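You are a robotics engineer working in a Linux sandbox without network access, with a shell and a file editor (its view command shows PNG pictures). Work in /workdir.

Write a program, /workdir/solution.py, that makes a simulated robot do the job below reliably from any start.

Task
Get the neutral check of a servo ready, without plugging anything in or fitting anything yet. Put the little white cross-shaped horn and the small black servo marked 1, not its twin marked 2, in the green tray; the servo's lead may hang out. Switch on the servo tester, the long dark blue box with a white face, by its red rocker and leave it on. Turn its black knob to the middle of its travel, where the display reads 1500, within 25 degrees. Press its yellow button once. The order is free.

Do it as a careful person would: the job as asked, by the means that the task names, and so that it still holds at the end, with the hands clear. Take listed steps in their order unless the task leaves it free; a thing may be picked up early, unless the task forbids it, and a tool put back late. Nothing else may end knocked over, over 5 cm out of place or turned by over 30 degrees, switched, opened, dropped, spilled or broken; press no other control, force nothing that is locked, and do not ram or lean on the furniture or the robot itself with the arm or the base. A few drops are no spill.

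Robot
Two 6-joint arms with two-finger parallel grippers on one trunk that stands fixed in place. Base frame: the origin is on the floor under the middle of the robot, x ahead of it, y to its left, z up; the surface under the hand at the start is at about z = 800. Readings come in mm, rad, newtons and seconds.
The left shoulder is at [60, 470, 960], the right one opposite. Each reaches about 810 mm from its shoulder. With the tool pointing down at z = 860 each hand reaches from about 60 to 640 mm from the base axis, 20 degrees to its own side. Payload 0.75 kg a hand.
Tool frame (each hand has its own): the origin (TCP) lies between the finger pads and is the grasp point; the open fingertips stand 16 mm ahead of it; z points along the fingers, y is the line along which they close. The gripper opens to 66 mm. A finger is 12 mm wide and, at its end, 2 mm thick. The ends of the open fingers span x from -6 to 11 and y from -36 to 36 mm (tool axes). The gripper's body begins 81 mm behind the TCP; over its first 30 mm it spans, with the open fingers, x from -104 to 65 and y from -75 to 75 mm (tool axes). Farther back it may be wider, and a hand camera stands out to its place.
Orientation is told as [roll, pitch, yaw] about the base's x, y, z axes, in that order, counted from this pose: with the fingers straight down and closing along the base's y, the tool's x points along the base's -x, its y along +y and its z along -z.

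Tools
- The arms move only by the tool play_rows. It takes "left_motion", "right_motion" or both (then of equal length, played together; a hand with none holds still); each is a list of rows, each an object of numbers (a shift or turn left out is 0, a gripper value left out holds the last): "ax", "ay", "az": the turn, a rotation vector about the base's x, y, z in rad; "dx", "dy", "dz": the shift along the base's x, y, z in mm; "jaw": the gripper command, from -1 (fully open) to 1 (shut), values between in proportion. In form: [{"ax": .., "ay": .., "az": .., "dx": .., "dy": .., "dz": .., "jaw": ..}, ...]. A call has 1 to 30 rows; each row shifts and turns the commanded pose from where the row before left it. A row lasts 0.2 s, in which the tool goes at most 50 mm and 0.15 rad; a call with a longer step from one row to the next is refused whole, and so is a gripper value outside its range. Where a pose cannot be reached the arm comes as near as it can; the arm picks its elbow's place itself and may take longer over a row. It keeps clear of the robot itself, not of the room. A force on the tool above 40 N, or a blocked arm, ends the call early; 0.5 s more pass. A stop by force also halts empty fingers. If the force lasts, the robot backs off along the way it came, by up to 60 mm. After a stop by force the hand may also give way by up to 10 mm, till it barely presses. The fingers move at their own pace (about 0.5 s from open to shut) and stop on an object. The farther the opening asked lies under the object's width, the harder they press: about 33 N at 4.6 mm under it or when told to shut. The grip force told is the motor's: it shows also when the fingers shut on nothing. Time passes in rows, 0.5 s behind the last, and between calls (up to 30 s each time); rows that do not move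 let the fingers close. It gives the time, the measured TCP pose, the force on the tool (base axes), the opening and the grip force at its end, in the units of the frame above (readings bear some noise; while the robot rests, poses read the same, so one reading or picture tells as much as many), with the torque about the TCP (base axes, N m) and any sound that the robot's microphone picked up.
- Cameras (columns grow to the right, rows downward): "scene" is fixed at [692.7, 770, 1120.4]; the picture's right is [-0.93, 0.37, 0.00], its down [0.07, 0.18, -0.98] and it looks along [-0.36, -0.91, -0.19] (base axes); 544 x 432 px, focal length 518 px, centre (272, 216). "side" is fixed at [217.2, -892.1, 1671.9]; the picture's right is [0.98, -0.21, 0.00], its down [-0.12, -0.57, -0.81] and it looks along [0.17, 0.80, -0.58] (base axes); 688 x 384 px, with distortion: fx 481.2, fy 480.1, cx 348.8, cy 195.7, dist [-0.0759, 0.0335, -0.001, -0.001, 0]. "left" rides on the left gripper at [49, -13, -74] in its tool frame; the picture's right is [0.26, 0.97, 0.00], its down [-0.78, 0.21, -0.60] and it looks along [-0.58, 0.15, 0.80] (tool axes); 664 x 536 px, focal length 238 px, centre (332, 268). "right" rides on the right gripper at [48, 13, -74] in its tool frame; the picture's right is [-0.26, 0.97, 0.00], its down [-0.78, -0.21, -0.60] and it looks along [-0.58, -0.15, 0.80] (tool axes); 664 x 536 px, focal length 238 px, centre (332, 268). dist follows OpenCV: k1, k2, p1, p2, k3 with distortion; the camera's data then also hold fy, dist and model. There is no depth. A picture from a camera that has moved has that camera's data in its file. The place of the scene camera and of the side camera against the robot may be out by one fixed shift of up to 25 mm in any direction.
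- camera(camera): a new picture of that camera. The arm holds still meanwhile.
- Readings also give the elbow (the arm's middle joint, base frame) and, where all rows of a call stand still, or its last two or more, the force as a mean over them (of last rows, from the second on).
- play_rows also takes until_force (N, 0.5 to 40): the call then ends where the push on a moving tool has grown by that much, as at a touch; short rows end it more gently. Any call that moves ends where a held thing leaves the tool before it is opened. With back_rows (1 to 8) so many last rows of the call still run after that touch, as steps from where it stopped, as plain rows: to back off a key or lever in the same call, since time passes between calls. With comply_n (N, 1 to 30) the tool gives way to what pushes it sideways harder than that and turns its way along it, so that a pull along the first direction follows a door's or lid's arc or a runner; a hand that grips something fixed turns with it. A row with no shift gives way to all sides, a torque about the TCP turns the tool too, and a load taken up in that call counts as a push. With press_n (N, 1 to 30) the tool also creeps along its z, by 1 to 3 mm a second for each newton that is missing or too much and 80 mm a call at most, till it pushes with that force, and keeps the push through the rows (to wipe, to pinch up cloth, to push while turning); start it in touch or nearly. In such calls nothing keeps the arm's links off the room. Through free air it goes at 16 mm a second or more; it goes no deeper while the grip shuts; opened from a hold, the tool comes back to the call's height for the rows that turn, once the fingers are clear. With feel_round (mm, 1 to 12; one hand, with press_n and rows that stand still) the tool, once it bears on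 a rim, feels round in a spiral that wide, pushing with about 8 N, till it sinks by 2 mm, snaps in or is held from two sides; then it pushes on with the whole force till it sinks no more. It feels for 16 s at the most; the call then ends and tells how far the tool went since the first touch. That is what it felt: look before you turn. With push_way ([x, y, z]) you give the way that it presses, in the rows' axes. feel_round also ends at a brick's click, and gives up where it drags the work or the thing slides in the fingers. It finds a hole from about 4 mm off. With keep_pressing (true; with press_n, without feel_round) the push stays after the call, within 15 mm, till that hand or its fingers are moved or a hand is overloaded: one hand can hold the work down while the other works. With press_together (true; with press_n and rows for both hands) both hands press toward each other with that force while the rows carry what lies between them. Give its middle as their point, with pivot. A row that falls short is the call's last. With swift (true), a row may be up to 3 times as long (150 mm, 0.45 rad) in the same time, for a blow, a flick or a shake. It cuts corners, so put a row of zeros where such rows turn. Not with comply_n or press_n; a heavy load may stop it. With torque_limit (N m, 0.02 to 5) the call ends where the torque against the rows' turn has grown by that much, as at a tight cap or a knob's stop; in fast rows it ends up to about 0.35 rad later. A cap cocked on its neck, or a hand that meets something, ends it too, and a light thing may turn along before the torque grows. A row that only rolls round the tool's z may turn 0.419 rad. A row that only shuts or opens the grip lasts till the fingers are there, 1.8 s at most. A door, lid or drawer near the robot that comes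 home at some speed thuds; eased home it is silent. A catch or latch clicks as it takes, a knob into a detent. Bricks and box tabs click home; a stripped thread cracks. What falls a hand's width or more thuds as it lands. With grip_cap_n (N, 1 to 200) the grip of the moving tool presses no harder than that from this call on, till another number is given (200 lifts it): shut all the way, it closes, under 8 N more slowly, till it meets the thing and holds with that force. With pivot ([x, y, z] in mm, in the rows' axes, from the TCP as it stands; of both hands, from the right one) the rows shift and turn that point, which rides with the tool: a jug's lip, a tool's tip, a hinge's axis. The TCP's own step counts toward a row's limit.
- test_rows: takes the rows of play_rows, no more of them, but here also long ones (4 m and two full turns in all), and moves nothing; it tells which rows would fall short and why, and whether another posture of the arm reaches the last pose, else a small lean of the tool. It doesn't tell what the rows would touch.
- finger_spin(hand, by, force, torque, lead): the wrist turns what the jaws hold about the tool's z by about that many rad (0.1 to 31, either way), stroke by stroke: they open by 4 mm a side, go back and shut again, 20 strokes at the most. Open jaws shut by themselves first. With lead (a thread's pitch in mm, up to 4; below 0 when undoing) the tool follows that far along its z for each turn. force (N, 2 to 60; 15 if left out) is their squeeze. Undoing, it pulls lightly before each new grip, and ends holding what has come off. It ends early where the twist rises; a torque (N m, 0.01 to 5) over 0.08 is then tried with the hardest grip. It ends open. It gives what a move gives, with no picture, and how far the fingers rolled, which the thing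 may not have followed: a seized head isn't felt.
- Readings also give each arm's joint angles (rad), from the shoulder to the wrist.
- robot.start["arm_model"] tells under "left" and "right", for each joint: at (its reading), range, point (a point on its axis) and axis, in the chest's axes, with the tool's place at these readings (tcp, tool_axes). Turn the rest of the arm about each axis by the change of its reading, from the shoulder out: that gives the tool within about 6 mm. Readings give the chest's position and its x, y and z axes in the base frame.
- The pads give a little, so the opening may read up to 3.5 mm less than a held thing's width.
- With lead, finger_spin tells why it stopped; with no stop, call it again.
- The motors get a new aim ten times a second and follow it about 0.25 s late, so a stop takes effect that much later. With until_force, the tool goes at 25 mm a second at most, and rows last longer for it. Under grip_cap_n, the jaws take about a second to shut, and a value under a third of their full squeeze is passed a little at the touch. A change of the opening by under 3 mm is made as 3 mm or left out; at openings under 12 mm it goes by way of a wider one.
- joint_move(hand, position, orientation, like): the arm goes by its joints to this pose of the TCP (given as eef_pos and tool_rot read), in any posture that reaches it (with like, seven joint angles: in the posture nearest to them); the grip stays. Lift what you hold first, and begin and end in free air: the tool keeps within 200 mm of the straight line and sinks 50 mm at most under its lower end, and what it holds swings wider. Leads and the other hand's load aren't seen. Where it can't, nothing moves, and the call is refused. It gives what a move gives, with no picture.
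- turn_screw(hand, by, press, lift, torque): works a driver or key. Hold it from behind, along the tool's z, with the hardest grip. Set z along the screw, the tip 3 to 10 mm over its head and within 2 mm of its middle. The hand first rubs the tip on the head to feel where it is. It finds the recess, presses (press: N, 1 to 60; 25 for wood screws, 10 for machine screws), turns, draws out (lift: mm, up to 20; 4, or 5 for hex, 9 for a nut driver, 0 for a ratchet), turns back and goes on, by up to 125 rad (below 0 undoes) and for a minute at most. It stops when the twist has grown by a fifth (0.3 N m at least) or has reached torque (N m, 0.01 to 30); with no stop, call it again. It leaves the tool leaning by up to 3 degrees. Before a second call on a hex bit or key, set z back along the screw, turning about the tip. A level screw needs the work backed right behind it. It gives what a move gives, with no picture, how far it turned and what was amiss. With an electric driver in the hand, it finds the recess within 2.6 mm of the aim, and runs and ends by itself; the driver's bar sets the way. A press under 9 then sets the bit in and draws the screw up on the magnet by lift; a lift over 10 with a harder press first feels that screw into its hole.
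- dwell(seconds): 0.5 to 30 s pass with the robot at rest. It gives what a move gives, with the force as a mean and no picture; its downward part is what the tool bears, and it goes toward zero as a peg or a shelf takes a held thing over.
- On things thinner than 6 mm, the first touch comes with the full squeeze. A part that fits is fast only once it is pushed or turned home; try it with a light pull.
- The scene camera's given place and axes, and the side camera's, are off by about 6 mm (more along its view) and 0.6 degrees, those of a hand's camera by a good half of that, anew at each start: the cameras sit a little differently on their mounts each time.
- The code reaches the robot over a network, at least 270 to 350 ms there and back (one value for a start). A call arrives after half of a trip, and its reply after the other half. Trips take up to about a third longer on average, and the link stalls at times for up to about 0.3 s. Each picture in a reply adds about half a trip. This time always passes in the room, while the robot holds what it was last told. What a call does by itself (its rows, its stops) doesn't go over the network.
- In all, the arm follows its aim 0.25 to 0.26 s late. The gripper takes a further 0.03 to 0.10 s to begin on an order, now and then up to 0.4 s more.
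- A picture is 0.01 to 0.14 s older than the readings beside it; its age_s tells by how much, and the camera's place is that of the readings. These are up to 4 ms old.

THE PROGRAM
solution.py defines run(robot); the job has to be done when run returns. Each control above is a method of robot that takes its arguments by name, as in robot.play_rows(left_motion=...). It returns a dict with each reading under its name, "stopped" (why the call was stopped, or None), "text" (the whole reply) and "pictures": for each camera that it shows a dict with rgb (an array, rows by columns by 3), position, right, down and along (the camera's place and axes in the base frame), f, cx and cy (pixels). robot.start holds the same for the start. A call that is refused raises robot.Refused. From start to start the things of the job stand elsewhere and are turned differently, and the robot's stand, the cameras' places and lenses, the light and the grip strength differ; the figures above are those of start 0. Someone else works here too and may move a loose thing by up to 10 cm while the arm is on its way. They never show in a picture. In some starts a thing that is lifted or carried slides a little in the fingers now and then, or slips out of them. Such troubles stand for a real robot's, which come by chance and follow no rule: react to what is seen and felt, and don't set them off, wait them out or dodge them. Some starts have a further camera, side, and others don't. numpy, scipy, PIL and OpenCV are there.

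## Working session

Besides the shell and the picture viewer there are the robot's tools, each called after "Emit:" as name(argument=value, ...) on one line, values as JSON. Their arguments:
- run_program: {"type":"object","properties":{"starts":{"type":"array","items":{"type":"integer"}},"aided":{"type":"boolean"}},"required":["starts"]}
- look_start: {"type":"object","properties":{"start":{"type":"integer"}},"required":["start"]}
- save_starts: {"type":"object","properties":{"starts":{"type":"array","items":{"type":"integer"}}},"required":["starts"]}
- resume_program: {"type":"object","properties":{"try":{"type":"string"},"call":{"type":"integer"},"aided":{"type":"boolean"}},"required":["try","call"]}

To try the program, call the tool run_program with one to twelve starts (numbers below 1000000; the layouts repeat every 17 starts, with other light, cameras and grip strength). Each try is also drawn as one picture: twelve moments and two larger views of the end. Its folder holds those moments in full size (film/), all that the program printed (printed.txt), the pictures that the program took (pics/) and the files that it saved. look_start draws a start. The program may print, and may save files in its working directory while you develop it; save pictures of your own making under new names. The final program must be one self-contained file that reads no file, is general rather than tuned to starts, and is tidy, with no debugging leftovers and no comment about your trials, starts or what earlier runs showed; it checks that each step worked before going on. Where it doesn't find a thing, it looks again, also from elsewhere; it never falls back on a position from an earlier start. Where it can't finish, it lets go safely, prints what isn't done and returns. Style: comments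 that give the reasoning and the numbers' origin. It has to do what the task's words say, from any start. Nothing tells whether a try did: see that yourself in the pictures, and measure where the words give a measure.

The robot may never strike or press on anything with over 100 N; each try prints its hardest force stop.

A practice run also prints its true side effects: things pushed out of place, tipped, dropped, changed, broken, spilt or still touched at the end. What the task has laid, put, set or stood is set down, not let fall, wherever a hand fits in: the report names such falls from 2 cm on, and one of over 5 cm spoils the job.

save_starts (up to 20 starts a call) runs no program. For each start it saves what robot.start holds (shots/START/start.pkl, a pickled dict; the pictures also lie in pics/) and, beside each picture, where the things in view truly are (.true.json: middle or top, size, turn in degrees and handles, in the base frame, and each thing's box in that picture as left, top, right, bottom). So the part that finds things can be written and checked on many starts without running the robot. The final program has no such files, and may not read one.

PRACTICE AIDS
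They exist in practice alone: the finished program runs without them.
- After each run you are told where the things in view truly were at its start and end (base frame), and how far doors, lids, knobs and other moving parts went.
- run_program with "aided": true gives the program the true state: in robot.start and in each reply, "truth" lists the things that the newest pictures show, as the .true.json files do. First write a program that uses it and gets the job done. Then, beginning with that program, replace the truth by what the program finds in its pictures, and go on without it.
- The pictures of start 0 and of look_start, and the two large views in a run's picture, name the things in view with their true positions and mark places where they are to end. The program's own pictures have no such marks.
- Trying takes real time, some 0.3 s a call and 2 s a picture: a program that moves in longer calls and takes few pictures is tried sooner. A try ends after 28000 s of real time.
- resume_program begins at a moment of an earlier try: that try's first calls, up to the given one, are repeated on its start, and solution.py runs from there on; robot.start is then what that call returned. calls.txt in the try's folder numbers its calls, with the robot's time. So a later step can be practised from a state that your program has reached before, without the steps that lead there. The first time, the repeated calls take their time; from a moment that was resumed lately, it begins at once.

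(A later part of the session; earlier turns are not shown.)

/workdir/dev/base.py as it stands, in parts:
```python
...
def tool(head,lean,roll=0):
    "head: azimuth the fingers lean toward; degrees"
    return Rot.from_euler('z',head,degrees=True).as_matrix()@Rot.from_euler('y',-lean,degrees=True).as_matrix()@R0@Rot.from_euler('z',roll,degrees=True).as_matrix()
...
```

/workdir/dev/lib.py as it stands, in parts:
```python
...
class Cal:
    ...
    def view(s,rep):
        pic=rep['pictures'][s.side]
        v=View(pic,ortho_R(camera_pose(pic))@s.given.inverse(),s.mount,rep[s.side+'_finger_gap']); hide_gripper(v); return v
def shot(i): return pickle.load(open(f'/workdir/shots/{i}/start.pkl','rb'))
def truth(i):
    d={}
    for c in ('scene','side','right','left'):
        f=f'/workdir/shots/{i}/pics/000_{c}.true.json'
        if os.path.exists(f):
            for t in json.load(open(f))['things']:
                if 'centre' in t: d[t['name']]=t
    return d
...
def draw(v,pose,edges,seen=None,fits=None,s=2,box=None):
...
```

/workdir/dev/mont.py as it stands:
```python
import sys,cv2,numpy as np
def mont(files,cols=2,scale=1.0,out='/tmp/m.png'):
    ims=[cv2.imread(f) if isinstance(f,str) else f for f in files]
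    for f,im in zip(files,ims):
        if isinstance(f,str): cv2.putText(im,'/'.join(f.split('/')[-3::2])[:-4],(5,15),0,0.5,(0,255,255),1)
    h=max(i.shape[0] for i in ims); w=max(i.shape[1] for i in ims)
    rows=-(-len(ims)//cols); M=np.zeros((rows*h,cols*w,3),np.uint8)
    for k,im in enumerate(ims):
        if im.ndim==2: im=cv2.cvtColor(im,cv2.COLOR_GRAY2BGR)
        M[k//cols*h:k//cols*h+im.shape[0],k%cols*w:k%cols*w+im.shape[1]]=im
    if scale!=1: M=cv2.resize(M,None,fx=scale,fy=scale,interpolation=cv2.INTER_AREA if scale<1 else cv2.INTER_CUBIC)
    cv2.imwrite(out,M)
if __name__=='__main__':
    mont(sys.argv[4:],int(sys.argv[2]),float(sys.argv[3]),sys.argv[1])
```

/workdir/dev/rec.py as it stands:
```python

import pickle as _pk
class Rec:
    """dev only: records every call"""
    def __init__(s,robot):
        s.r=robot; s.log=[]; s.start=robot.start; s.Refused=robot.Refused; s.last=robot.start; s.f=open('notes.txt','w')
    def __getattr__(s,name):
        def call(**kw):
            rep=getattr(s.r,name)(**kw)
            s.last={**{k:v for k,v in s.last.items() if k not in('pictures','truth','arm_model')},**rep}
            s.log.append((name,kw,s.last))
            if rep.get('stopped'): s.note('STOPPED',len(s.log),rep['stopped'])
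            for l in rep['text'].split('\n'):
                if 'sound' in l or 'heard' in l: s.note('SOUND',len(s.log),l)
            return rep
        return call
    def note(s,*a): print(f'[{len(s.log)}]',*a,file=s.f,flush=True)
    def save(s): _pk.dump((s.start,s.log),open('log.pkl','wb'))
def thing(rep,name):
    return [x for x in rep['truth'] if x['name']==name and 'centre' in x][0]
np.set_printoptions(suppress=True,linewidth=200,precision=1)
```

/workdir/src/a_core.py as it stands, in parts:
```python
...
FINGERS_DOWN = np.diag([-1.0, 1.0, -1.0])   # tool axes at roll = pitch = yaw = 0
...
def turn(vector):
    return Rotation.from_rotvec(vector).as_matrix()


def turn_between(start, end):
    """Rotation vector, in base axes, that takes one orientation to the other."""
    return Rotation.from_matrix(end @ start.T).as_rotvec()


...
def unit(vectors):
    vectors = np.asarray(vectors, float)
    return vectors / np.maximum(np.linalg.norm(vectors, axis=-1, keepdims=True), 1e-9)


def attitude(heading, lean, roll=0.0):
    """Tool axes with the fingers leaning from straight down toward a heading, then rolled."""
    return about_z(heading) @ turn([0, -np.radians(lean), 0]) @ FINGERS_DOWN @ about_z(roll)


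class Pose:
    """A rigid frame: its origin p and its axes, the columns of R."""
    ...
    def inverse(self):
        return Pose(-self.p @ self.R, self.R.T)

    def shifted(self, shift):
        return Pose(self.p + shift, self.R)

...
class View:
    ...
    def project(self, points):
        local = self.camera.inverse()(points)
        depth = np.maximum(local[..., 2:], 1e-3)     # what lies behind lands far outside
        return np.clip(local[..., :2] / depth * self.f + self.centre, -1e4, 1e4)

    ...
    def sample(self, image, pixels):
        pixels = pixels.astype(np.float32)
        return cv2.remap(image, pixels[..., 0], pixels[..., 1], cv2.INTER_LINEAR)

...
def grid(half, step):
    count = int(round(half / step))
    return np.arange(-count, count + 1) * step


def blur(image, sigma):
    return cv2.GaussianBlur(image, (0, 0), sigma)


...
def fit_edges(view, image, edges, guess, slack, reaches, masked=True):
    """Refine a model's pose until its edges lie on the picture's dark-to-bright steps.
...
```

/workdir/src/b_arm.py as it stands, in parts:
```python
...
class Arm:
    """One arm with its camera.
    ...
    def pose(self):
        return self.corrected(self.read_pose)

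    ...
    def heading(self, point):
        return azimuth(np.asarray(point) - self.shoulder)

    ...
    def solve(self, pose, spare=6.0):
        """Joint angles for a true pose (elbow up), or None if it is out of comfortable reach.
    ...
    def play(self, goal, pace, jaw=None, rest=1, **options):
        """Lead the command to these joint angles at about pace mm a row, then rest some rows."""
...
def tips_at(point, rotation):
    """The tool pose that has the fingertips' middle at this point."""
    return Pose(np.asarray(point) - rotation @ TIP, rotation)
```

```bash
cd /workdir; cat $(ls -d runs/* | tail -1)/notes.txt
```

```text
[0] fk [-0.3 -0.3 -0.4] [ 0.1 -0.1  0.1] [ 0.2  0.2 -1.6  1.6  1.9 -1.7]
[1] miss [-3.5  1.3 -3.9] [-0.1  0.6 -0.1] sag [ -3.2   0.5 -14.6  12.    6.7 -10.2] F [-1.8, 0.5, 3.9]
[2] miss [0.9 1.3 0.8] [0.2 0.2 0.3] sag [-6.4  0.5 -8.2 10.  -2.6 -8.4] F [-12.7, 7.6, -2.5]
[3] miss [ 0.9 -1.2  2.7] [-0.3 -0.5 -0.3] sag [ -4.7   6.   -6.9  10.   -0.8 -13.7] F [15.7, -7.0, -0.4]
[4] miss [-1.8  0.8 -4.1] [0.1 0.7 0.7] sag [-6.9 -3.1 -8.9 10.  -2.2 -6.9] F [1.4, -2.4, 6.4]
[5] miss [ 4.2 -1.5  5.6] [-0.4 -1.3 -0.8] sag [ -5.1   8.8  -3.9   7.    3.5 -19.1] F [5.1, -1.3, -6.0]
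[6] miss [-1.3 -0.9 -3. ] [0.1 0.3 1.3] sag [-2.6  2.1 -5.7 10.   4.7  3.4] F [-5.4, 2.4, 4.1]
[7] miss [-0.5  2.7  3.5] [ 0.1  0.1 -0.9] sag [ -7.1  11.3  -5.7  10.   -8.2 -19.1] F [4.2, -3.1, -6.9]
[8] miss [ 0.2  0.4 -2. ] [ 0.1 -0.4  0.8] sag [ -5.6  10.1 -13.2   5.    3.1  -2.6] F [14.4, -6.9, -2.8]
[9] miss [-0.8 -0.6  1.1] [-0.1  0.3 -0.5] sag [ -5.6  10.1  -9.7   8.   -6.5 -14. ] F [-1.7, 0.5, -9.4]
[10] miss [-1.4  0.9 -5.2] [ 0.2 -0.2  0.4] sag [ -3.8   5.8 -21.3   3.   12.   -4.2] F [2.3, 0.6, 5.2]
[11] miss [ 0.7 -1.2  4.7] [-0.4  0.3 -0.1] sag [ -7.   11.5  -8.9  15.   -7.5 -16.5] F [-2.0, 0.2, -9.3]
[13] miss [ 1.  -1.6  0.3] [-0.5  0.   0. ] sag [ -7.4   0.1 -13.8  16.    9.9 -18.9] F [-12.1, 5.2, 3.5]
[14] miss [-1.7  1.8 -0.8] [ 0.5 -0.1  0.1] sag [ -5.6   2.5 -19.8   6.   12.1  -9.1] F [0.4, 0.9, 5.4]
[15] miss [ 0.8 -0.9  0.5] [-0.4 -0.   0.1] sag [ -8.9   1.8 -16.   15.   11.7 -16.3] F [-11.8, 4.2, 3.3]
[16] miss [0.4 0.6 1.7] [ 0.5 -0.3  0.2] sag [ -5.1   6.  -15.8   3.    6.7  -0.5] F [8.1, -2.1, 11.8]
[17] miss [0.6 0.6 5.6] [-0.4 -0.3 -0.2] sag [ -8.3  67.4 -18.3   8.    0.4 -12.8] F [3.8, 0.0, 23.8]
[18] F 2 tip [400.6 300.6 799.6] lead [-5.3 53.  -9.3  3.  -7.7 -4.7] [-1.6, 2.3, 25.9] [0.18, 0.48, -0.01] tau [ 0.   7.6  4.4  0.  -0.   0. ]
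[19] F 4 tip [400.6 300.7 799.6] lead [-5.3 60.6 -7.3  3.1 -7.8 -4.7] [-0.8, 1.7, 29.3] [0.22, 0.62, -0.09] tau [ 0.  15.2  8.7  0.1 -0.1  0. ]
[20] F 8 tip [400.7 300.8 799.6] lead [-7.3 75.9 -3.3  5.2 -6.  -4.7] [-2.3, 1.4, 39.3] [0.29, 0.72, -0.06] tau [ 0.  30.4 17.5  0.1 -0.1  0. ]
[21] STOPPED 21 stopped in row 2 (left hand): the force on the tool passed its limit at 43 N (the readings are from after the stop); the commanded pose is now the measured one
[21] F 12 tip [400.4 299.2 799.7] lead [ -8.3  67.4 -18.3   8.    0.4 -12.8] [-1.2, -0.4, -1.5] [-0.23, -0.35, 0.06] tau [ 0.  45.6 26.2  0.2 -0.2  0. ]
[22] F 16 tip [400.7 300.1 799.5] lead [ -9.3 111.3  -3.4  12.4   7.7 -13.7] [14.8, -10.0, 21.5] [0.2, 0.43, -0.01] tau [ 0.  60.9 35.   0.3 -0.3  0. ]
[24] miss [ 6.3  0.3 -0.4] [0.2 0.  0.2] sag [-15.5  48.9   8.1   5.   -8.9 -16. ] F [-0.1, 1.2, -10.1]
[25] miss [ -2.2  -6.1 -25.1] [-1.2  1.9 -0.7] sag [-18.8  11.   -3.1  52.   19.5 -42. ] F [-20.9, 12.2, -2.0]
[26] miss [1.9 0.9 1.1] [0.4 0.2 0.2] sag [-20.1  -0.8  22.7  47.   -3.2 -40. ] F [-1.7, 1.5, -9.0]
[27] miss [-0.  -1.5 -1.2] [-0.3 -0.1 -0. ] sag [-20.1  -1.7  18.5  50.    6.2 -40. ] F [26.2, -14.6, 2.7]
[28] miss [-6.9 -5.7 -2.3] [ 0.1  0.1 -2.9] sag [ -20.7    3.8    3.9  257.     7.9 -263. ] F [4.1, -2.1, 4.9]
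[29] miss [2.2 1.3 0.1] [-0.1 -0.5  0.6] sag [ -20.7    1.3    3.3  208.    34.7 -212. ] F [-17.9, 11.8, 0.7]
[30] miss [-1.1  0.6 -2.1] [0.6 0.7 0.1] sag [ -20.7   -1.2   12.3  203.    13.4 -209. ] F [4.3, -3.6, -7.8]
[33] miss [-1.2 -0.4  1.1] [-0.2 -0.2 -0.2] sag [ -20.3    2.6   -3.   237.7   28.3 -242.3] F [-18.2, 10.1, 3.5]
[34] miss [0.8 1.5 0.1] [0.2 0.2 0.5] sag [ -20.3    1.8    2.3  202.4   16.5 -205.7] F [-19.4, 12.7, 1.9]
[35] miss [-1.6 -1.2 -2.6] [-0.3 -0.2 -0.4] sag [ -20.3    1.8   -8.4  246.1   32.6 -251. ] F [5.1, -3.3, 4.1]
[37] miss [0.7 1.6 1.8] [-0.  -0.   0.7] sag [ -20.3    5.4  -10.   198.9   29.3 -200.4] F [-19.3, 13.5, 2.5]
[38] miss [-0.2 -2.3  1.2] [-0.3 -0.1 -0.6] sag [ -20.3    4.1   -7.7  249.7   33.  -253.9] F [-19.8, 9.2, 4.2]
[39] miss [-0.1  2.6 -2.5] [0.4 0.4 0.6] sag [ -20.3    2.7   -9.3  205.5   23.7 -208.3] F [22.4, -13.9, -6.0]
[41] miss [11.4 -0.1 20.3] [-1.3 -6.2  1.6] sag [-13.6   5.  -10.2 -47.8  39.1  36.5] F [-2.9, 3.2, 4.0]
[42] miss [-1.9 -2.6 -1. ] [-0.   0.4 -0.9] sag [-13.9   5.2 -11.2 -18.1  47.6   2.3] F [4.4, -4.7, 2.2]
[44] miss [-10.6 -12.5  11.5] [-3.2  2.4 -3.9] sag [-20.3   3.   40.9  68.4 -53.4 -49.4] F [-13.1, 3.6, -1.5]
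[45] miss [-1.5  1.  -4.4] [-0.2 -0.  -0.2] sag [-22.7   1.8  24.  105.8 -46.3 -90.2] F [16.6, -5.7, -4.1]
```

```bash
cd /workdir; cat > dev/ex4.py <<'E'
def run(robot):
    r=Rec(robot); out=[]
    rng=np.random.default_rng(1)
    try:
      for side,s in (('left',1),('right',-1)):
        L=Arm(r,side)
        L.reading=r.joint_move(hand=side,position=r.start[side+'_eef_pos'],orientation=r.start[side+'_tool_rot'])
        r.note(L.reading['text'][:300]); L.command=L.solve(Pose(r.start[side+'_eef_pos'],Rotation.from_euler('xyz',r.start[side+'_tool_rot']).as_matrix()@FINGERS_DOWN))
        home=L.command.copy()
        for p,lean,roll in [((300,330,900),0,0),((400,220,900),0,60),((370,30,920),5,-60),((560,200,930),10,0),((630,170,930),30,0),((630,170,940),33,160),((670,130,920),55,0),((500,250,1050),20,0)]:
            p=np.array(p,float)*[1,s,1]
            q0=L.solve(tips_at(p,attitude(L.heading(p),lean,roll*s)))
            sg=np.ones(6); d=np.zeros(6)
            for k in range(7):
                if k: 
                    if k%2: sg=-sg if k>1 else rng.choice([-1,1],6); d=d+sg*np.array([.02,.06,.04,.03,.04,.04])
                    else: d=d+sg*0.008
                b=L.joints; L.play(q0+d-[0,.02,0,0,0,0],30); out.append((side,k,L.command.copy(),b,L.joints))
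        L.play(home,40)
    finally: r.log=[]; r.save(); _pk.dump(out,open('fr.pkl','wb'))
E
cat src/a_core.py src/b_arm.py dev/rec.py dev/ex4.py > solution.py
```

```text
(no output)
```

Emit:
run_program(starts=[17,20,26], aided=true)

```text
start 17: the program ran to its end; ended at 192 s after 116 calls; force stops 0; side effects: none; picture: runs/005_start17/film.png
truly, at the start (base frame, mm): cross servo horn middle [388.0, 211.0, 802.0], turned 4.0 degrees; passed parts tray top [345.0, -86.0, 803.0], turned -140.0 degrees; number one micro servo middle [637.0, -150.0, 806.0], turned -40.0 degrees; passed parts tray middle [345.0, -86.0, 811.0], turned -140.0 degrees; tester power switch middle [684.0, 239.0, 830.0], turned to -0.0 degrees (shut 0.0, open 24.0); pulse knob middle [687.0, 95.0, 833.0], turned to 67.5 degrees (shut 0.0, open 270.0); centre button middle [666.0, 205.0, 830.0], slid to -0.0 (shut 0.0, open 2.0); power bank middle [511.0, -113.0, 807.0], turned -85.0 degrees; cable tie middle [516.0, -235.0, 802.0], turned 91.0 degrees; brass standoff middle [497.0, 133.0, 802.0], turned -50.0 degrees; motor wire middle [571.0, -111.0, 803.0]; servo holder middle [535.0, 210.0, 808.0], turned -90.0 degrees; motor wire middle [577.0, -109.0, 804.0]; big speed controller middle [585.0, -71.0, 805.0], turned -63.0 degrees; number two micro servo middle [585.0, -152.0, 806.0], turned -39.0 degrees; battery pack middle [535.0, 350.0, 829.0], turned -80.0 degrees
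truly, at the end (base frame, mm): cross servo horn middle [388.0, 211.0, 802.0], turned 4.0 degrees; passed parts tray top [345.0, -86.0, 803.0], turned -140.0 degrees; number one micro servo middle [637.0, -150.0, 806.0], turned -40.0 degrees; passed parts tray middle [345.0, -86.0, 811.0], turned -140.0 degrees; tester power switch middle [684.0, 239.0, 830.0], turned to -0.0 degrees (shut 0.0, open 24.0); pulse knob middle [687.0, 95.0, 833.0], turned to 67.5 degrees (shut 0.0, open 270.0); centre button middle [666.0, 205.0, 830.0], slid to -0.0 (shut 0.0, open 2.0); power bank middle [511.0, -113.0, 807.0], turned -85.0 degrees; brass standoff middle [497.0, 133.0, 802.0], turned -50.0 degrees; cable tie middle [516.0, -235.0, 802.0], turned 91.0 degrees; motor wire middle [571.0, -111.0, 803.0]; servo holder middle [535.0, 210.0, 808.0], turned -90.0 degrees; motor wire middle [577.0, -109.0, 804.0]; big speed controller middle [585.0, -71.0, 805.0], turned -63.0 degrees; number two micro servo middle [585.0, -152.0, 806.0], turned -39.0 degrees; battery pack middle [535.0, 350.0, 829.0], turned -80.0 degrees
truly, parts that move: tester power switch turns from 0 (shut) to 24 (open) degrees: -0 at the start, -0 to -0 on the way, -0 at the end; pulse knob turns from 0 (shut) to 270 (open) degrees: 67.5 at the start, 67.5 to 67.5 on the way, 67.5 at the end; centre button slides from 0 (shut) to 2 (open) mm: -0 at the start, -0 to -0 on the way, -0 at the end; sweep button slides from 0 (shut) to 2 (open) mm: -0 at the start, -0 to -0 on the way, -0 at the end

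start 20: the program ran to its end; ended at 193 s after 116 calls; force stops 0; side effects: none; picture: runs/005_start20/film.png
truly, at the start (base frame, mm): cross servo horn middle [373.0, 250.0, 802.0], turned 90.0 degrees; passed parts tray top [389.0, 119.0, 803.0], turned 117.0 degrees; number one micro servo middle [637.0, -150.0, 806.0], turned -40.0 degrees; passed parts tray middle [389.0, 119.0, 811.0], turned 117.0 degrees; tester power switch middle [684.0, 239.0, 830.0], turned to -0.0 degrees (shut 0.0, open 24.0); pulse knob middle [687.0, 95.0, 833.0], turned to 67.5 degrees (shut 0.0, open 270.0); centre button middle [666.0, 205.0, 830.0], slid to -0.0 (shut 0.0, open 2.0); battery pack middle [535.0, 350.0, 829.0], turned -80.0 degrees; small nylon gear middle [350.0, 450.0, 804.0], turned -90.0 degrees; battery pack middle [508.0, 408.0, 807.0], turned -104.0 degrees; servo holder middle [535.0, 210.0, 808.0], turned -90.0 degrees; battery pack middle [544.0, 489.0, 807.0], turned -81.0 degrees; power bank middle [511.0, -113.0, 807.0], turned -85.0 degrees; brass standoff middle [497.0, 133.0, 802.0], turned -50.0 degrees; store button middle [634.0, 407.0, 828.0], slid to -0.0 (shut 0.0, open 2.0); parts scale tare button middle [504.0, 570.0, 819.0], slid to -0.0 (shut 0.0, open 2.0)
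truly, at the end (base frame, mm): cross servo horn middle [373.0, 250.0, 802.0], turned 90.0 degrees; passed parts tray top [389.0, 119.0, 803.0], turned 117.0 degrees; number one micro servo middle [637.0, -150.0, 806.0], turned -40.0 degrees; passed parts tray middle [389.0, 119.0, 811.0], turned 117.0 degrees; tester power switch middle [684.0, 239.0, 830.0], turned to -0.0 degrees (shut 0.0, open 24.0); pulse knob middle [687.0, 95.0, 833.0], turned to 67.5 degrees (shut 0.0, open 270.0); centre button middle [666.0, 205.0, 830.0], slid to -0.0 (shut 0.0, open 2.0); battery pack middle [535.0, 350.0, 829.0], turned -80.0 degrees; small nylon gear middle [350.0, 450.0, 804.0], turned -90.0 degrees; battery pack middle [508.0, 408.0, 807.0], turned -104.0 degrees; servo holder middle [535.0, 210.0, 808.0], turned -90.0 degrees; battery pack middle [544.0, 489.0, 807.0], turned -81.0 degrees; power bank middle [511.0, -113.0, 807.0], turned -85.0 degrees; brass standoff middle [497.0, 133.0, 802.0], turned -50.0 degrees; store button middle [634.0, 407.0, 828.0], slid to -0.0 (shut 0.0, open 2.0); parts scale tare button middle [504.0, 570.0, 819.0], slid to -0.0 (shut 0.0, open 2.0)
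truly, parts that move: tester power switch turns from 0 (shut) to 24 (open) degrees: -0 at the start, -0 to -0 on the way, -0 at the end; pulse knob turns from 0 (shut) to 270 (open) degrees: 67.5 at the start, 67.5 to 67.5 on the way, 67.5 at the end; centre button slides from 0 (shut) to 2 (open) mm: -0 at the start, -0 to -0 on the way, -0 at the end; store button slides from 0 (shut) to 2 (open) mm: -0 at the start, -0 to -0 on the way, -0 at the end; parts scale tare button slides from 0 (shut) to 2 (open) mm: -0 at the start, -0 to -0 on the way, -0 at the end; sweep button slides from 0 (shut) to 2 (open) mm: -0 at the start, -0 to -0 on the way, -0 at the end; charge button slides from 0 (shut) to 2 (open) mm: -0 at the start, -0 to -0 on the way, -0 at the end

start 26: the program ran to its end; ended at 191 s after 116 calls; force stops 0; side effects: none; picture: runs/005_start26/film.png
truly, at the start (base frame, mm): cross servo horn middle [396.0, 291.0, 802.0], turned 90.0 degrees; passed parts tray top [304.0, 130.0, 803.0], turned -61.0 degrees; number one micro servo middle [637.0, -150.0, 806.0], turned -40.0 degrees; passed parts tray middle [304.0, 130.0, 811.0], turned -61.0 degrees; tester power switch middle [684.0, 239.0, 830.0], turned to -0.0 degrees (shut 0.0, open 24.0); pulse knob middle [687.0, 95.0, 833.0], turned to 67.5 degrees (shut 0.0, open 270.0); centre button middle [666.0, 205.0, 830.0], slid to -0.0 (shut 0.0, open 2.0); small nylon gear middle [350.0, 450.0, 804.0], turned -90.0 degrees; power bank middle [511.0, -113.0, 807.0], turned -85.0 degrees; battery pack middle [535.0, 350.0, 829.0], turned -80.0 degrees; servo holder middle [535.0, 210.0, 808.0], turned -90.0 degrees; brass standoff middle [497.0, 133.0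, 802.0], turned -50.0 degrees; battery pack middle [508.0, 408.0, 807.0], turned -104.0 degrees; cable tie middle [516.0, -235.0, 802.0], turned 91.0 degrees; motor wire middle [571.0, -111.0, 803.0]; motor wire middle [577.0, -109.0, 804.0]
truly, at the end (base frame, mm): cross servo horn middle [396.0, 291.0, 802.0], turned 90.0 degrees; passed parts tray top [304.0, 130.0, 803.0], turned -61.0 degrees; number one micro servo middle [637.0, -150.0, 806.0], turned -40.0 degrees; passed parts tray middle [304.0, 130.0, 811.0], turned -61.0 degrees; tester power switch middle [684.0, 239.0, 830.0], turned to -0.0 degrees (shut 0.0, open 24.0); pulse knob middle [687.0, 95.0, 833.0], turned to 67.5 degrees (shut 0.0, open 270.0); centre button middle [666.0, 205.0, 830.0], slid to -0.0 (shut 0.0, open 2.0); small nylon gear middle [350.0, 450.0, 804.0], turned -90.0 degrees; battery pack middle [535.0, 350.0, 829.0], turned -80.0 degrees; power bank middle [511.0, -113.0, 807.0], turned -85.0 degrees; servo holder middle [535.0, 210.0, 808.0], turned -90.0 degrees; brass standoff middle [497.0, 133.0, 802.0], turned -50.0 degrees; battery pack middle [508.0, 408.0, 807.0], turned -104.0 degrees; cable tie middle [516.0, -235.0, 802.0], turned 91.0 degrees; motor wire middle [571.0, -111.0, 803.0]; motor wire middle [577.0, -109.0, 804.0]
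truly, parts that move: tester power switch turns from 0 (shut) to 24 (open) degrees: -0 at the start, -0 to -0 on the way, -0 at the end; pulse knob turns from 0 (shut) to 270 (open) degrees: 67.5 at the start, 67.5 to 67.5 on the way, 67.5 at the end; centre button slides from 0 (shut) to 2 (open) mm: -0 at the start, -0 to -0 on the way, -0 at the end; parts scale tare button slides from 0 (shut) to 2 (open) mm: -0 at the start, -0 to -0 on the way, -0 at the end; store button slides from 0 (shut) to 2 (open) mm: -0 at the start, -0 to -0 on the way, -0 at the end; charge button slides from 0 (shut) to 2 (open) mm: -0 at the start, -0 to -0 on the way, -0 at the end; sweep button slides from 0 (shut) to 2 (open) mm: -0 at the start, -0 to -0 on the way, -0 at the end
```

```bash
cd /workdir; head -5 runs/005_start17/notes.txt; cat > dev/t9.py <<'E'
exec(open('/workdir/dev/lib.py').read())
np.set_printoptions(precision=1)
for run in sorted(glob.glob('runs/005_*')):
    D=pickle.load(open(run+'/fr.pkl','rb'))
    print(run)
    for g in range(0,len(D),7):
        G=D[g+1:g+7]; lead=np.array([c-a for _,k,c,b,a in G])*1000; sg=np.sign(np.array([D[g+i+1][2]-D[g+i][2] for i in range(6)]))
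        hi=np.array([lead[sg[:,j]>0,j].mean() for j in range(6)]); lo=np.array([lead[sg[:,j]<0,j].mean() for j in range(6)])
        res=lead-np.where(sg>0,hi,lo)
        if run.endswith('17') or g%28==0: print(G[0][0][0],(G[0][4]*10).round(0).astype(int),'fr',(hi-lo)/2,'sag',(hi+lo)/2,'sd',res.std(0))
E
python3 dev/t9.py
```

```text
[1] time_s: 0.9
left_eef_pos: [300.7, 188.8, 1115.3]
left_tool_rot: [0.011, 0.007, -0.002]
left_force: [0.5, -1.1, 4.0]
left_torque: [-0.03, 0.02, 0.0]
runs/005_start17
l [-5 -1 23  0 10  0] fr [ 4.3 17.1  5.4  4.6  2.9  4.5] sag [ -0.1 -16.7  -3.6   2.6  -1.5  -3.5] sd [2.4 1.7 2.7 0.9 1.9 3.3]
l [-6  3 16  0 12 10] fr [ 2.9 17.4  8.3  3.   5.5  2.3] sag [  1.  -23.4  -3.4  -3.   -2.5  -0.2] sd [0.9 1.5 3.1 2.2 2.6 2.2]
l [-10   7  10   0  14 -10] fr [ 2.8 21.4  8.5  2.   4.5  4. ] sag [  0.3 -24.9 -10.2   1.4   1.7  -1. ] sd [1.  1.7 3.3 1.2 3.5 1. ]
l [-5  6 10  0 14  0] fr [ 3.5 20.3  6.1  2.   6.1  4.9] sag [  0.7 -25.2  -7.1  -1.   -3.6   0.4] sd [1.7 2.5 2.9 1.7 3.  2.5]
l [-5  7  9  0  9  0] fr [ 1.5 21.5  4.   3.   6.3  5.1] sag [ -0.6 -31.7  -2.9   0.5  -3.1  -3.1] sd [1.  4.2 6.2 2.8 3.9 2.5]
l [-5  6 11  0  8 28] fr [ 2.9 23.3 11.9  1.5  8.6  3.7] sag [ -1.1 -26.3 -11.3  -0.1   2.3  -2.7] sd [0.4 1.6 1.5 1.7 2.9 2. ]
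l [-5  7 12  0  2  0] fr [ 3.9 20.   5.4  3.9  4.   3.7] sag [ -1.7 -32.6  -4.3   8.6  -2.1  -8.7] sd [ 0.9  1.7  3.6  9.6  3.8 10.2]
l [-5  2 13  0 12  0] fr [ 2.4 17.   9.   2.2  3.8  3.4] sag [ -3.7 -24.1  -5.    0.7   0.4  -4.6] sd [2.7 1.5 3.2 2.2 2.1 2.8]
r [ 6 -1 22  0 10  0] fr [ 1.9 14.9  6.9  2.4  5.3  1.1] sag [ -1.4 -13.6  -8.4  -0.1   1.4   0.1] sd [2.4 2.1 1.4 1.9 1.5 3.4]
r [  7   3  17   0  12 -10] fr [ 2.8 18.9  7.3  0.2  5.4  1. ] sag [  1.3 -22.5  -4.3  -2.8  -1.6   1. ] sd [0.6 1.9 3.4 2.3 3.  1.2]
r [ 9  7 10  0 13 11] fr [ 1.8 21.6  5.4  2.6  6.6  4.4] sag [ -0.5 -27.3  -7.9  -1.5   1.6  -1.7] sd [1.4 1.3 2.5 2.1 2.5 2. ]
r [ 5  7  9  0 14  0] fr [ 4.  23.6  8.   4.2  5.1  1.2] sag [ -0.5 -33.3   1.5   0.2  -4.9  -0.2] sd [1.  1.8 2.8 1.2 3.2 1. ]
r [ 5  7 10  0 10  0] fr [ 1.8 22.1  4.5 -0.5  5.6 -0.5] sag [ -2.9 -25.7 -13.7   1.    3.4  -3. ] sd [1.8 2.4 4.1 2.1 2.5 2.6]
r [  5   6  11   0   9 -27] fr [ 1.9 24.7  3.5  1.3  1.4  3.1] sag [ -2.4 -29.2  -2.6   3.3  -6.   -3.4] sd [1.5 2.9 5.9 2.6 4.  1.8]
r [ 5  8 12  0  2  0] fr [ 1.5 24.4  3.8  0.2  2.   2.5] sag [ -2.6 -28.5  -8.8   5.2  -1.9  -6. ] sd [1.5 1.2 1.5 8.3 1.7 8.1]
r [ 5  3 14  0 13  0] fr [ 2.  21.6  3.   2.   5.   5.4] sag [ -1.5 -21.3  -8.6  -0.    0.5  -2.1] sd [1.  2.1 3.4 2.4 3.6 2.4]
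runs/005_start20
l [-6 -1 22  0 10  0] fr [ 3.5 14.9  5.5  2.1  2.3  2.5] sag [  2.  -13.   -4.1  -0.4  -1.2   1. ] sd [1.9 2.8 2.5 1.8 3.1 1.9]
l [-5  7  9  0  9  0] fr [ 2.8 27.1 -4.4  1.7  8.1  2.2] sag [  1.3 -30.6  -4.9  -2.2  -4.8   0.2] sd [0.4 1.6 3.2 1.8 2.6 1.3]
r [ 5 -1 22  0 10  0] fr [ 3.6 15.   8.   1.1  3.3  4. ] sag [  0.  -16.7  -0.9   1.1  -4.   -1. ] sd [1.2 1.6 1.3 2.3 1.3 3.7]
r [ 5  7 10  0 10  0] fr [ 2.5 22.3  5.6  1.4  5.6  0.4] sag [ -1.3 -32.   -3.6   0.9  -3.4   0.1] sd [1.  3.4 6.1 3.  3.8 2.5]
runs/005_start26
l [-5 -1 23  0 10  0] fr [ 2.3 12.7  6.6  2.5  1.6  2.4] sag [ -0.8 -16.9  -4.5   1.    1.2  -2.9] sd [0.9 2.4 2.4 0.5 1.5 2.1]
l [-5  7  9  0  9  0] fr [ 3.8 21.6  6.4  1.6  3.6  1. ] sag [ -1.2 -30.2  -3.3  -0.4  -4.2  -1.5] sd [1.3 4.4 5.5 3.4 2.3 2.6]
r [ 5 -1 22  0 10  0] fr [ 2.8 14.9  8.5  1.   5.4  3.1] sag [-3.3 -9.6 -5.8  2.  -6.1 -3.4] sd [1.  2.7 2.8 1.5 2.7 2.6]
r [ 5  7 10  0 10  0] fr [ 2.  21.4  7.5 -0.4  7.  -1.1] sag [ -1.3 -30.2  -4.4   1.1  -5.7  -2.9] sd [1.  1.2 3.9 1.1 3.6 1.5]
```

```bash
cd /workdir; P=runs/004_start0/pics; ls $P | grep png | tr '\n' ' '; python3 dev/mont.py /tmp/a.png 2 1 $(ls $P/*_left.png | tail -5 | head -4)
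```

```text
000_left.png 000_right.png 000_scene.png 000_side.png 039_left.png 045_left.png 049_left.png 053_left.png 057_left.png 058_scene.png 059_side.png 
```

View /tmp/a.png

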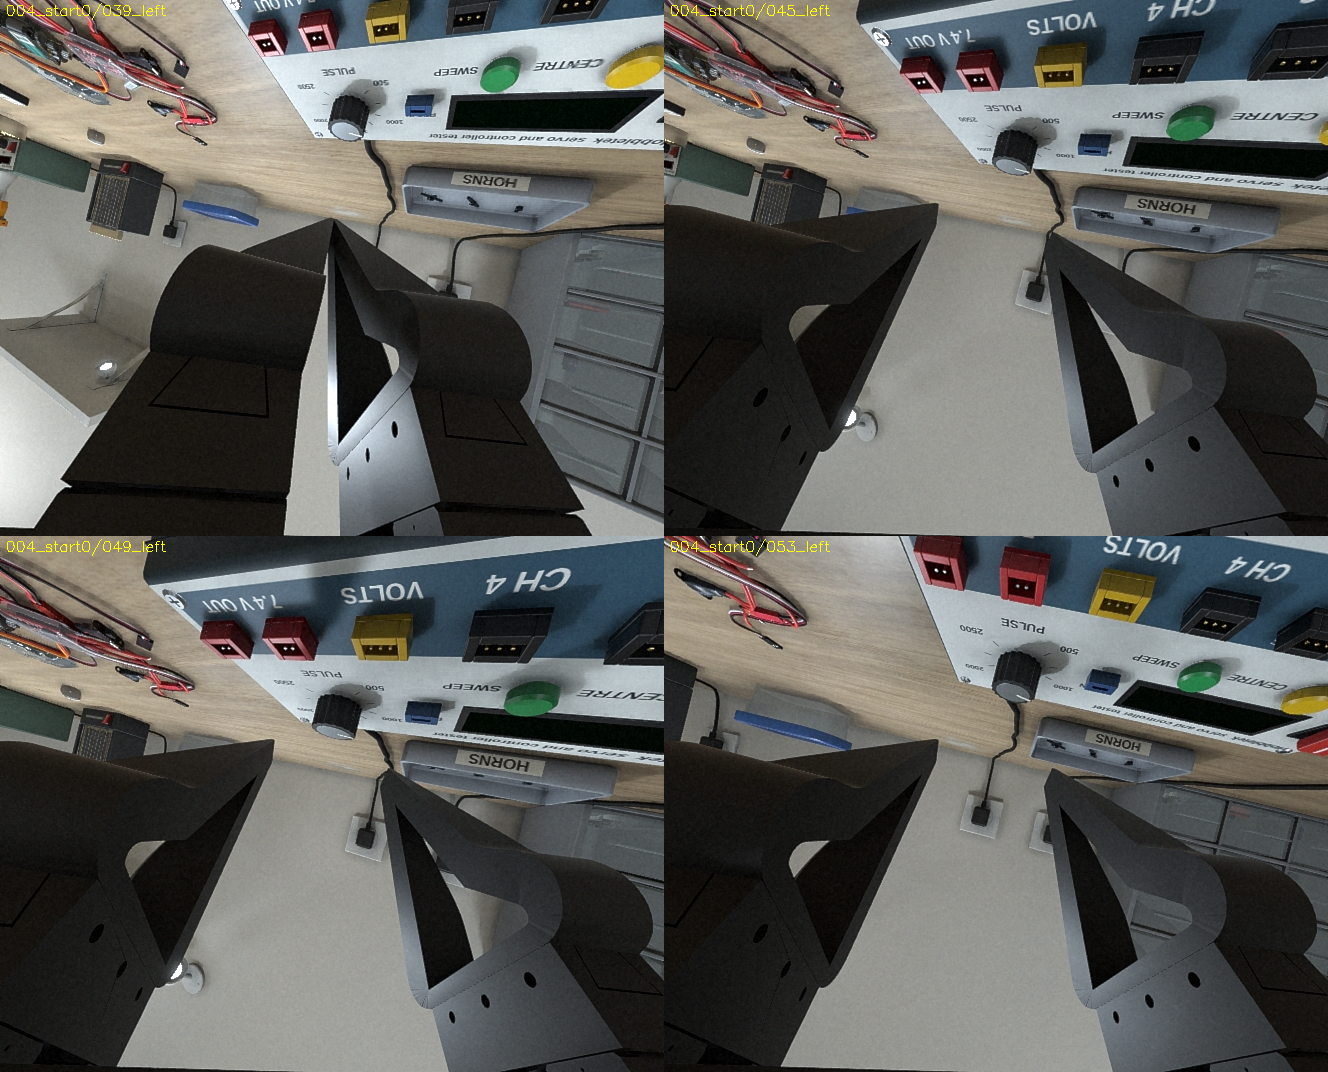

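```bash
cd /workdir; cat > dev/t10.py <<'E'
exec(open('/workdir/dev/lib.py').read())
from scipy.optimize import least_squares
def model(m):
    return np.concatenate([rect(-m[0],m[0],-m[1],m[1],0,-1),rect(m[2],m[3],m[4],m[5],0,1),rect(m[6],m[7],m[8],m[9],m[10],1),rect(m[11],m[12],m[13],m[14],m[15],1)])
def rect(x0,x1,y0,y1,z,o):
    def ln(a,b,br): a=np.array(a,float);b=np.array(b,float); return [[a+(b-a)*s,unit(b-a),br] for s in np.linspace(.1,.9,14)]
    return np.array(ln((x0,y0,z),(x0,y1,z),(-o,0,0))+ln((x1,y0,z),(x1,y1,z),(o,0,0))+ln((x0,y0,z),(x1,y0,z),(0,-o,0))+ln((x0,y1,z),(x1,y1,z),(0,o,0)))
m=np.array([48.5,98.5,-45,-19,-95.5,95.5, 9,35,-8,66,0.5, 2,27,75.5,92.5,0.5])
V=[]
for i in range(3):
    c=Cal(shot(i),'left'); k=truth(i)['pulse knob']['centre']; T=Pose([k[0]-17,k[1]+60,826])
    L=[l[4] for l in pickle.load(open(f'runs/003_start{i}/log.pkl','rb')) if l[0]=='pic']
    V+=[(c.view(r),T) for r in L[:1]+L[-8:]]
st,log=pickle.load(open('runs/004_start0/log.pkl','rb')); c=Cal(st,'left')
V+=[(c.view(r),Pose([670,155,826])) for n,kw,r in log if n=='camera' and kw['camera']=='left']
P=[]; E=model(m); I=[]
for v,T in V:
    img=blur(v.rgb.min(2),0.6); I.append(img)
    P.append(max((fit_edges(v,img,E,T.shifted([dx,dy,0]),[20,20,12,5,5,5],[12,8,5,3,2,2]) for dx in(-12,0,12) for dy in(-10,0,10)),key=lambda r:r[2].sum())[0])
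def meas(v,img,E,pose,reach=2.5):
    pts=pose(E[:,0]); px=v.project(pts); al=unit(v.project(pts+.1*E[:,1]@pose.R.T)-px); n=al[:,::-1]*[1,-1]; n*=np.sign((n*(v.project(pts+.1*E[:,2]@pose.R.T)-px)).sum(1))[:,None]
    o=grid(reach+1,.25); tr=px[:,None]+n[:,None]*o[:,None]; pr=v.sample(img,tr); ok=v.sample(v.free,tr).min(1)>.99; s=pr[:,8:]-pr[:,:-8]; b=s.argmax(1)
    return px+n*o[4:-4][b,None],n,ok&(s.max(1)>15)
for it in range(3):
    M=[meas(v,img,model(m),p) for (v,_),img,p in zip(V,I,P)]
    def res(x):
        mm=np.r_[x[0],98.5,x[1:15]]; E=model(mm)[:,0]
        return np.concatenate([((v.project(Pose(p.p+d[:3],turn(d[3:]/100)@p.R)(E))-t)*n).sum(1)*ok for (v,_),p,d,(t,n,ok) in zip(V,P,x[15:].reshape(-1,6),M)])
    from scipy.sparse import lil_matrix
    N=len(E); sp=lil_matrix((N*len(V),15+6*len(V))); sp[:,:15]=1
    for k in range(len(V)): sp[N*k:N*k+N,15+6*k:21+6*k]=1
    r=least_squares(res,np.r_[m[0],m[2:],np.zeros(6*len(V))],jac_sparsity=sp,loss='cauchy',f_scale=.4,max_nfev=30)
    m=np.r_[r.x[0],98.5,r.x[1:15]]; P=[Pose(p.p+d[:3],turn(d[3:]/100)@p.R) for p,d in zip(P,r.x[15:].reshape(-1,6))]; print(m,np.median(abs(r.fun[r.fun!=0])))
for (v,T),p in list(zip(V,P))[:9]+list(zip(V,P))[-5:]:
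    t=T@p.inverse()@v.tool; print(t.p-v.tool.p,np.degrees(turn_between(v.tool.R,t.R)))
def ring(x,y,z,r): return [[(x+r*np.cos(t),y+r*np.sin(t),z),(0,0,0),(0,0,0)] for t in np.linspace(0,6.28,24)]
X=np.array(ring(17,-60,15,10)+ring(17,-60,0,11)+ring(-4,50,6,6)+ring(-4,10,6,6)+ring(19,84,8,.1))
mont([draw(V[k][0],P[k],np.concatenate([model(m),X]),s=2,box=(170,110)) for k in(0,4,-5,-3)],2,1,'/tmp/a.png')
E
python3 dev/t10.py
```

```text
[ 48.43  98.5  -45.18 -19.1  -95.75  95.21   9.56  35.46  -7.72  66.7   -0.04   1.59  27.49  75.61  92.66   0.79] 0.19535768477216026
[ 48.43  98.5  -45.18 -19.09 -95.82  95.22   9.57  35.48  -7.62  66.76  -0.1    1.59  27.45  75.66  92.73   0.74] 0.21833521047311555
[ 48.42  98.5  -45.17 -19.09 -95.84  95.22   9.6   35.51  -7.57  66.81  -0.11   1.56  27.44  75.7   92.76   0.75] 0.23130106784528487
[-1.98 -1.3   2.78] [-1.07 -0.3   1.72]
[-1.84 -0.52  2.13] [-1.13 -0.35  1.9 ]
[-2.31 -0.4   1.06] [-1.3  -0.63  1.87]
[-1.62 -1.3   2.39] [-0.84 -0.19  1.96]
[-1.2  -1.67  2.63] [-0.68 -0.01  2.01]
[-0.96 -0.75  4.05] [-0.96  0.5   1.74]
[-0.63 -1.89  3.18] [-0.62  0.19  2.  ]
[-0.7  -2.48  3.02] [-0.56  0.32  2.11]
[ 0.11 -0.08  5.07] [-1.42  1.08  1.67]
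[-0.6  -2.59  3.17] [-1.37  0.49  1.66]
[-0.7  -2.27  2.8 ] [-1.6   0.5   1.39]
[-0.72 -2.4   2.83] [-1.48  0.63  1.38]
[-0.88 -2.87  2.22] [-1.75  0.11  1.32]
[-0.72 -1.75  2.56] [-1.02  0.74  1.51]
```

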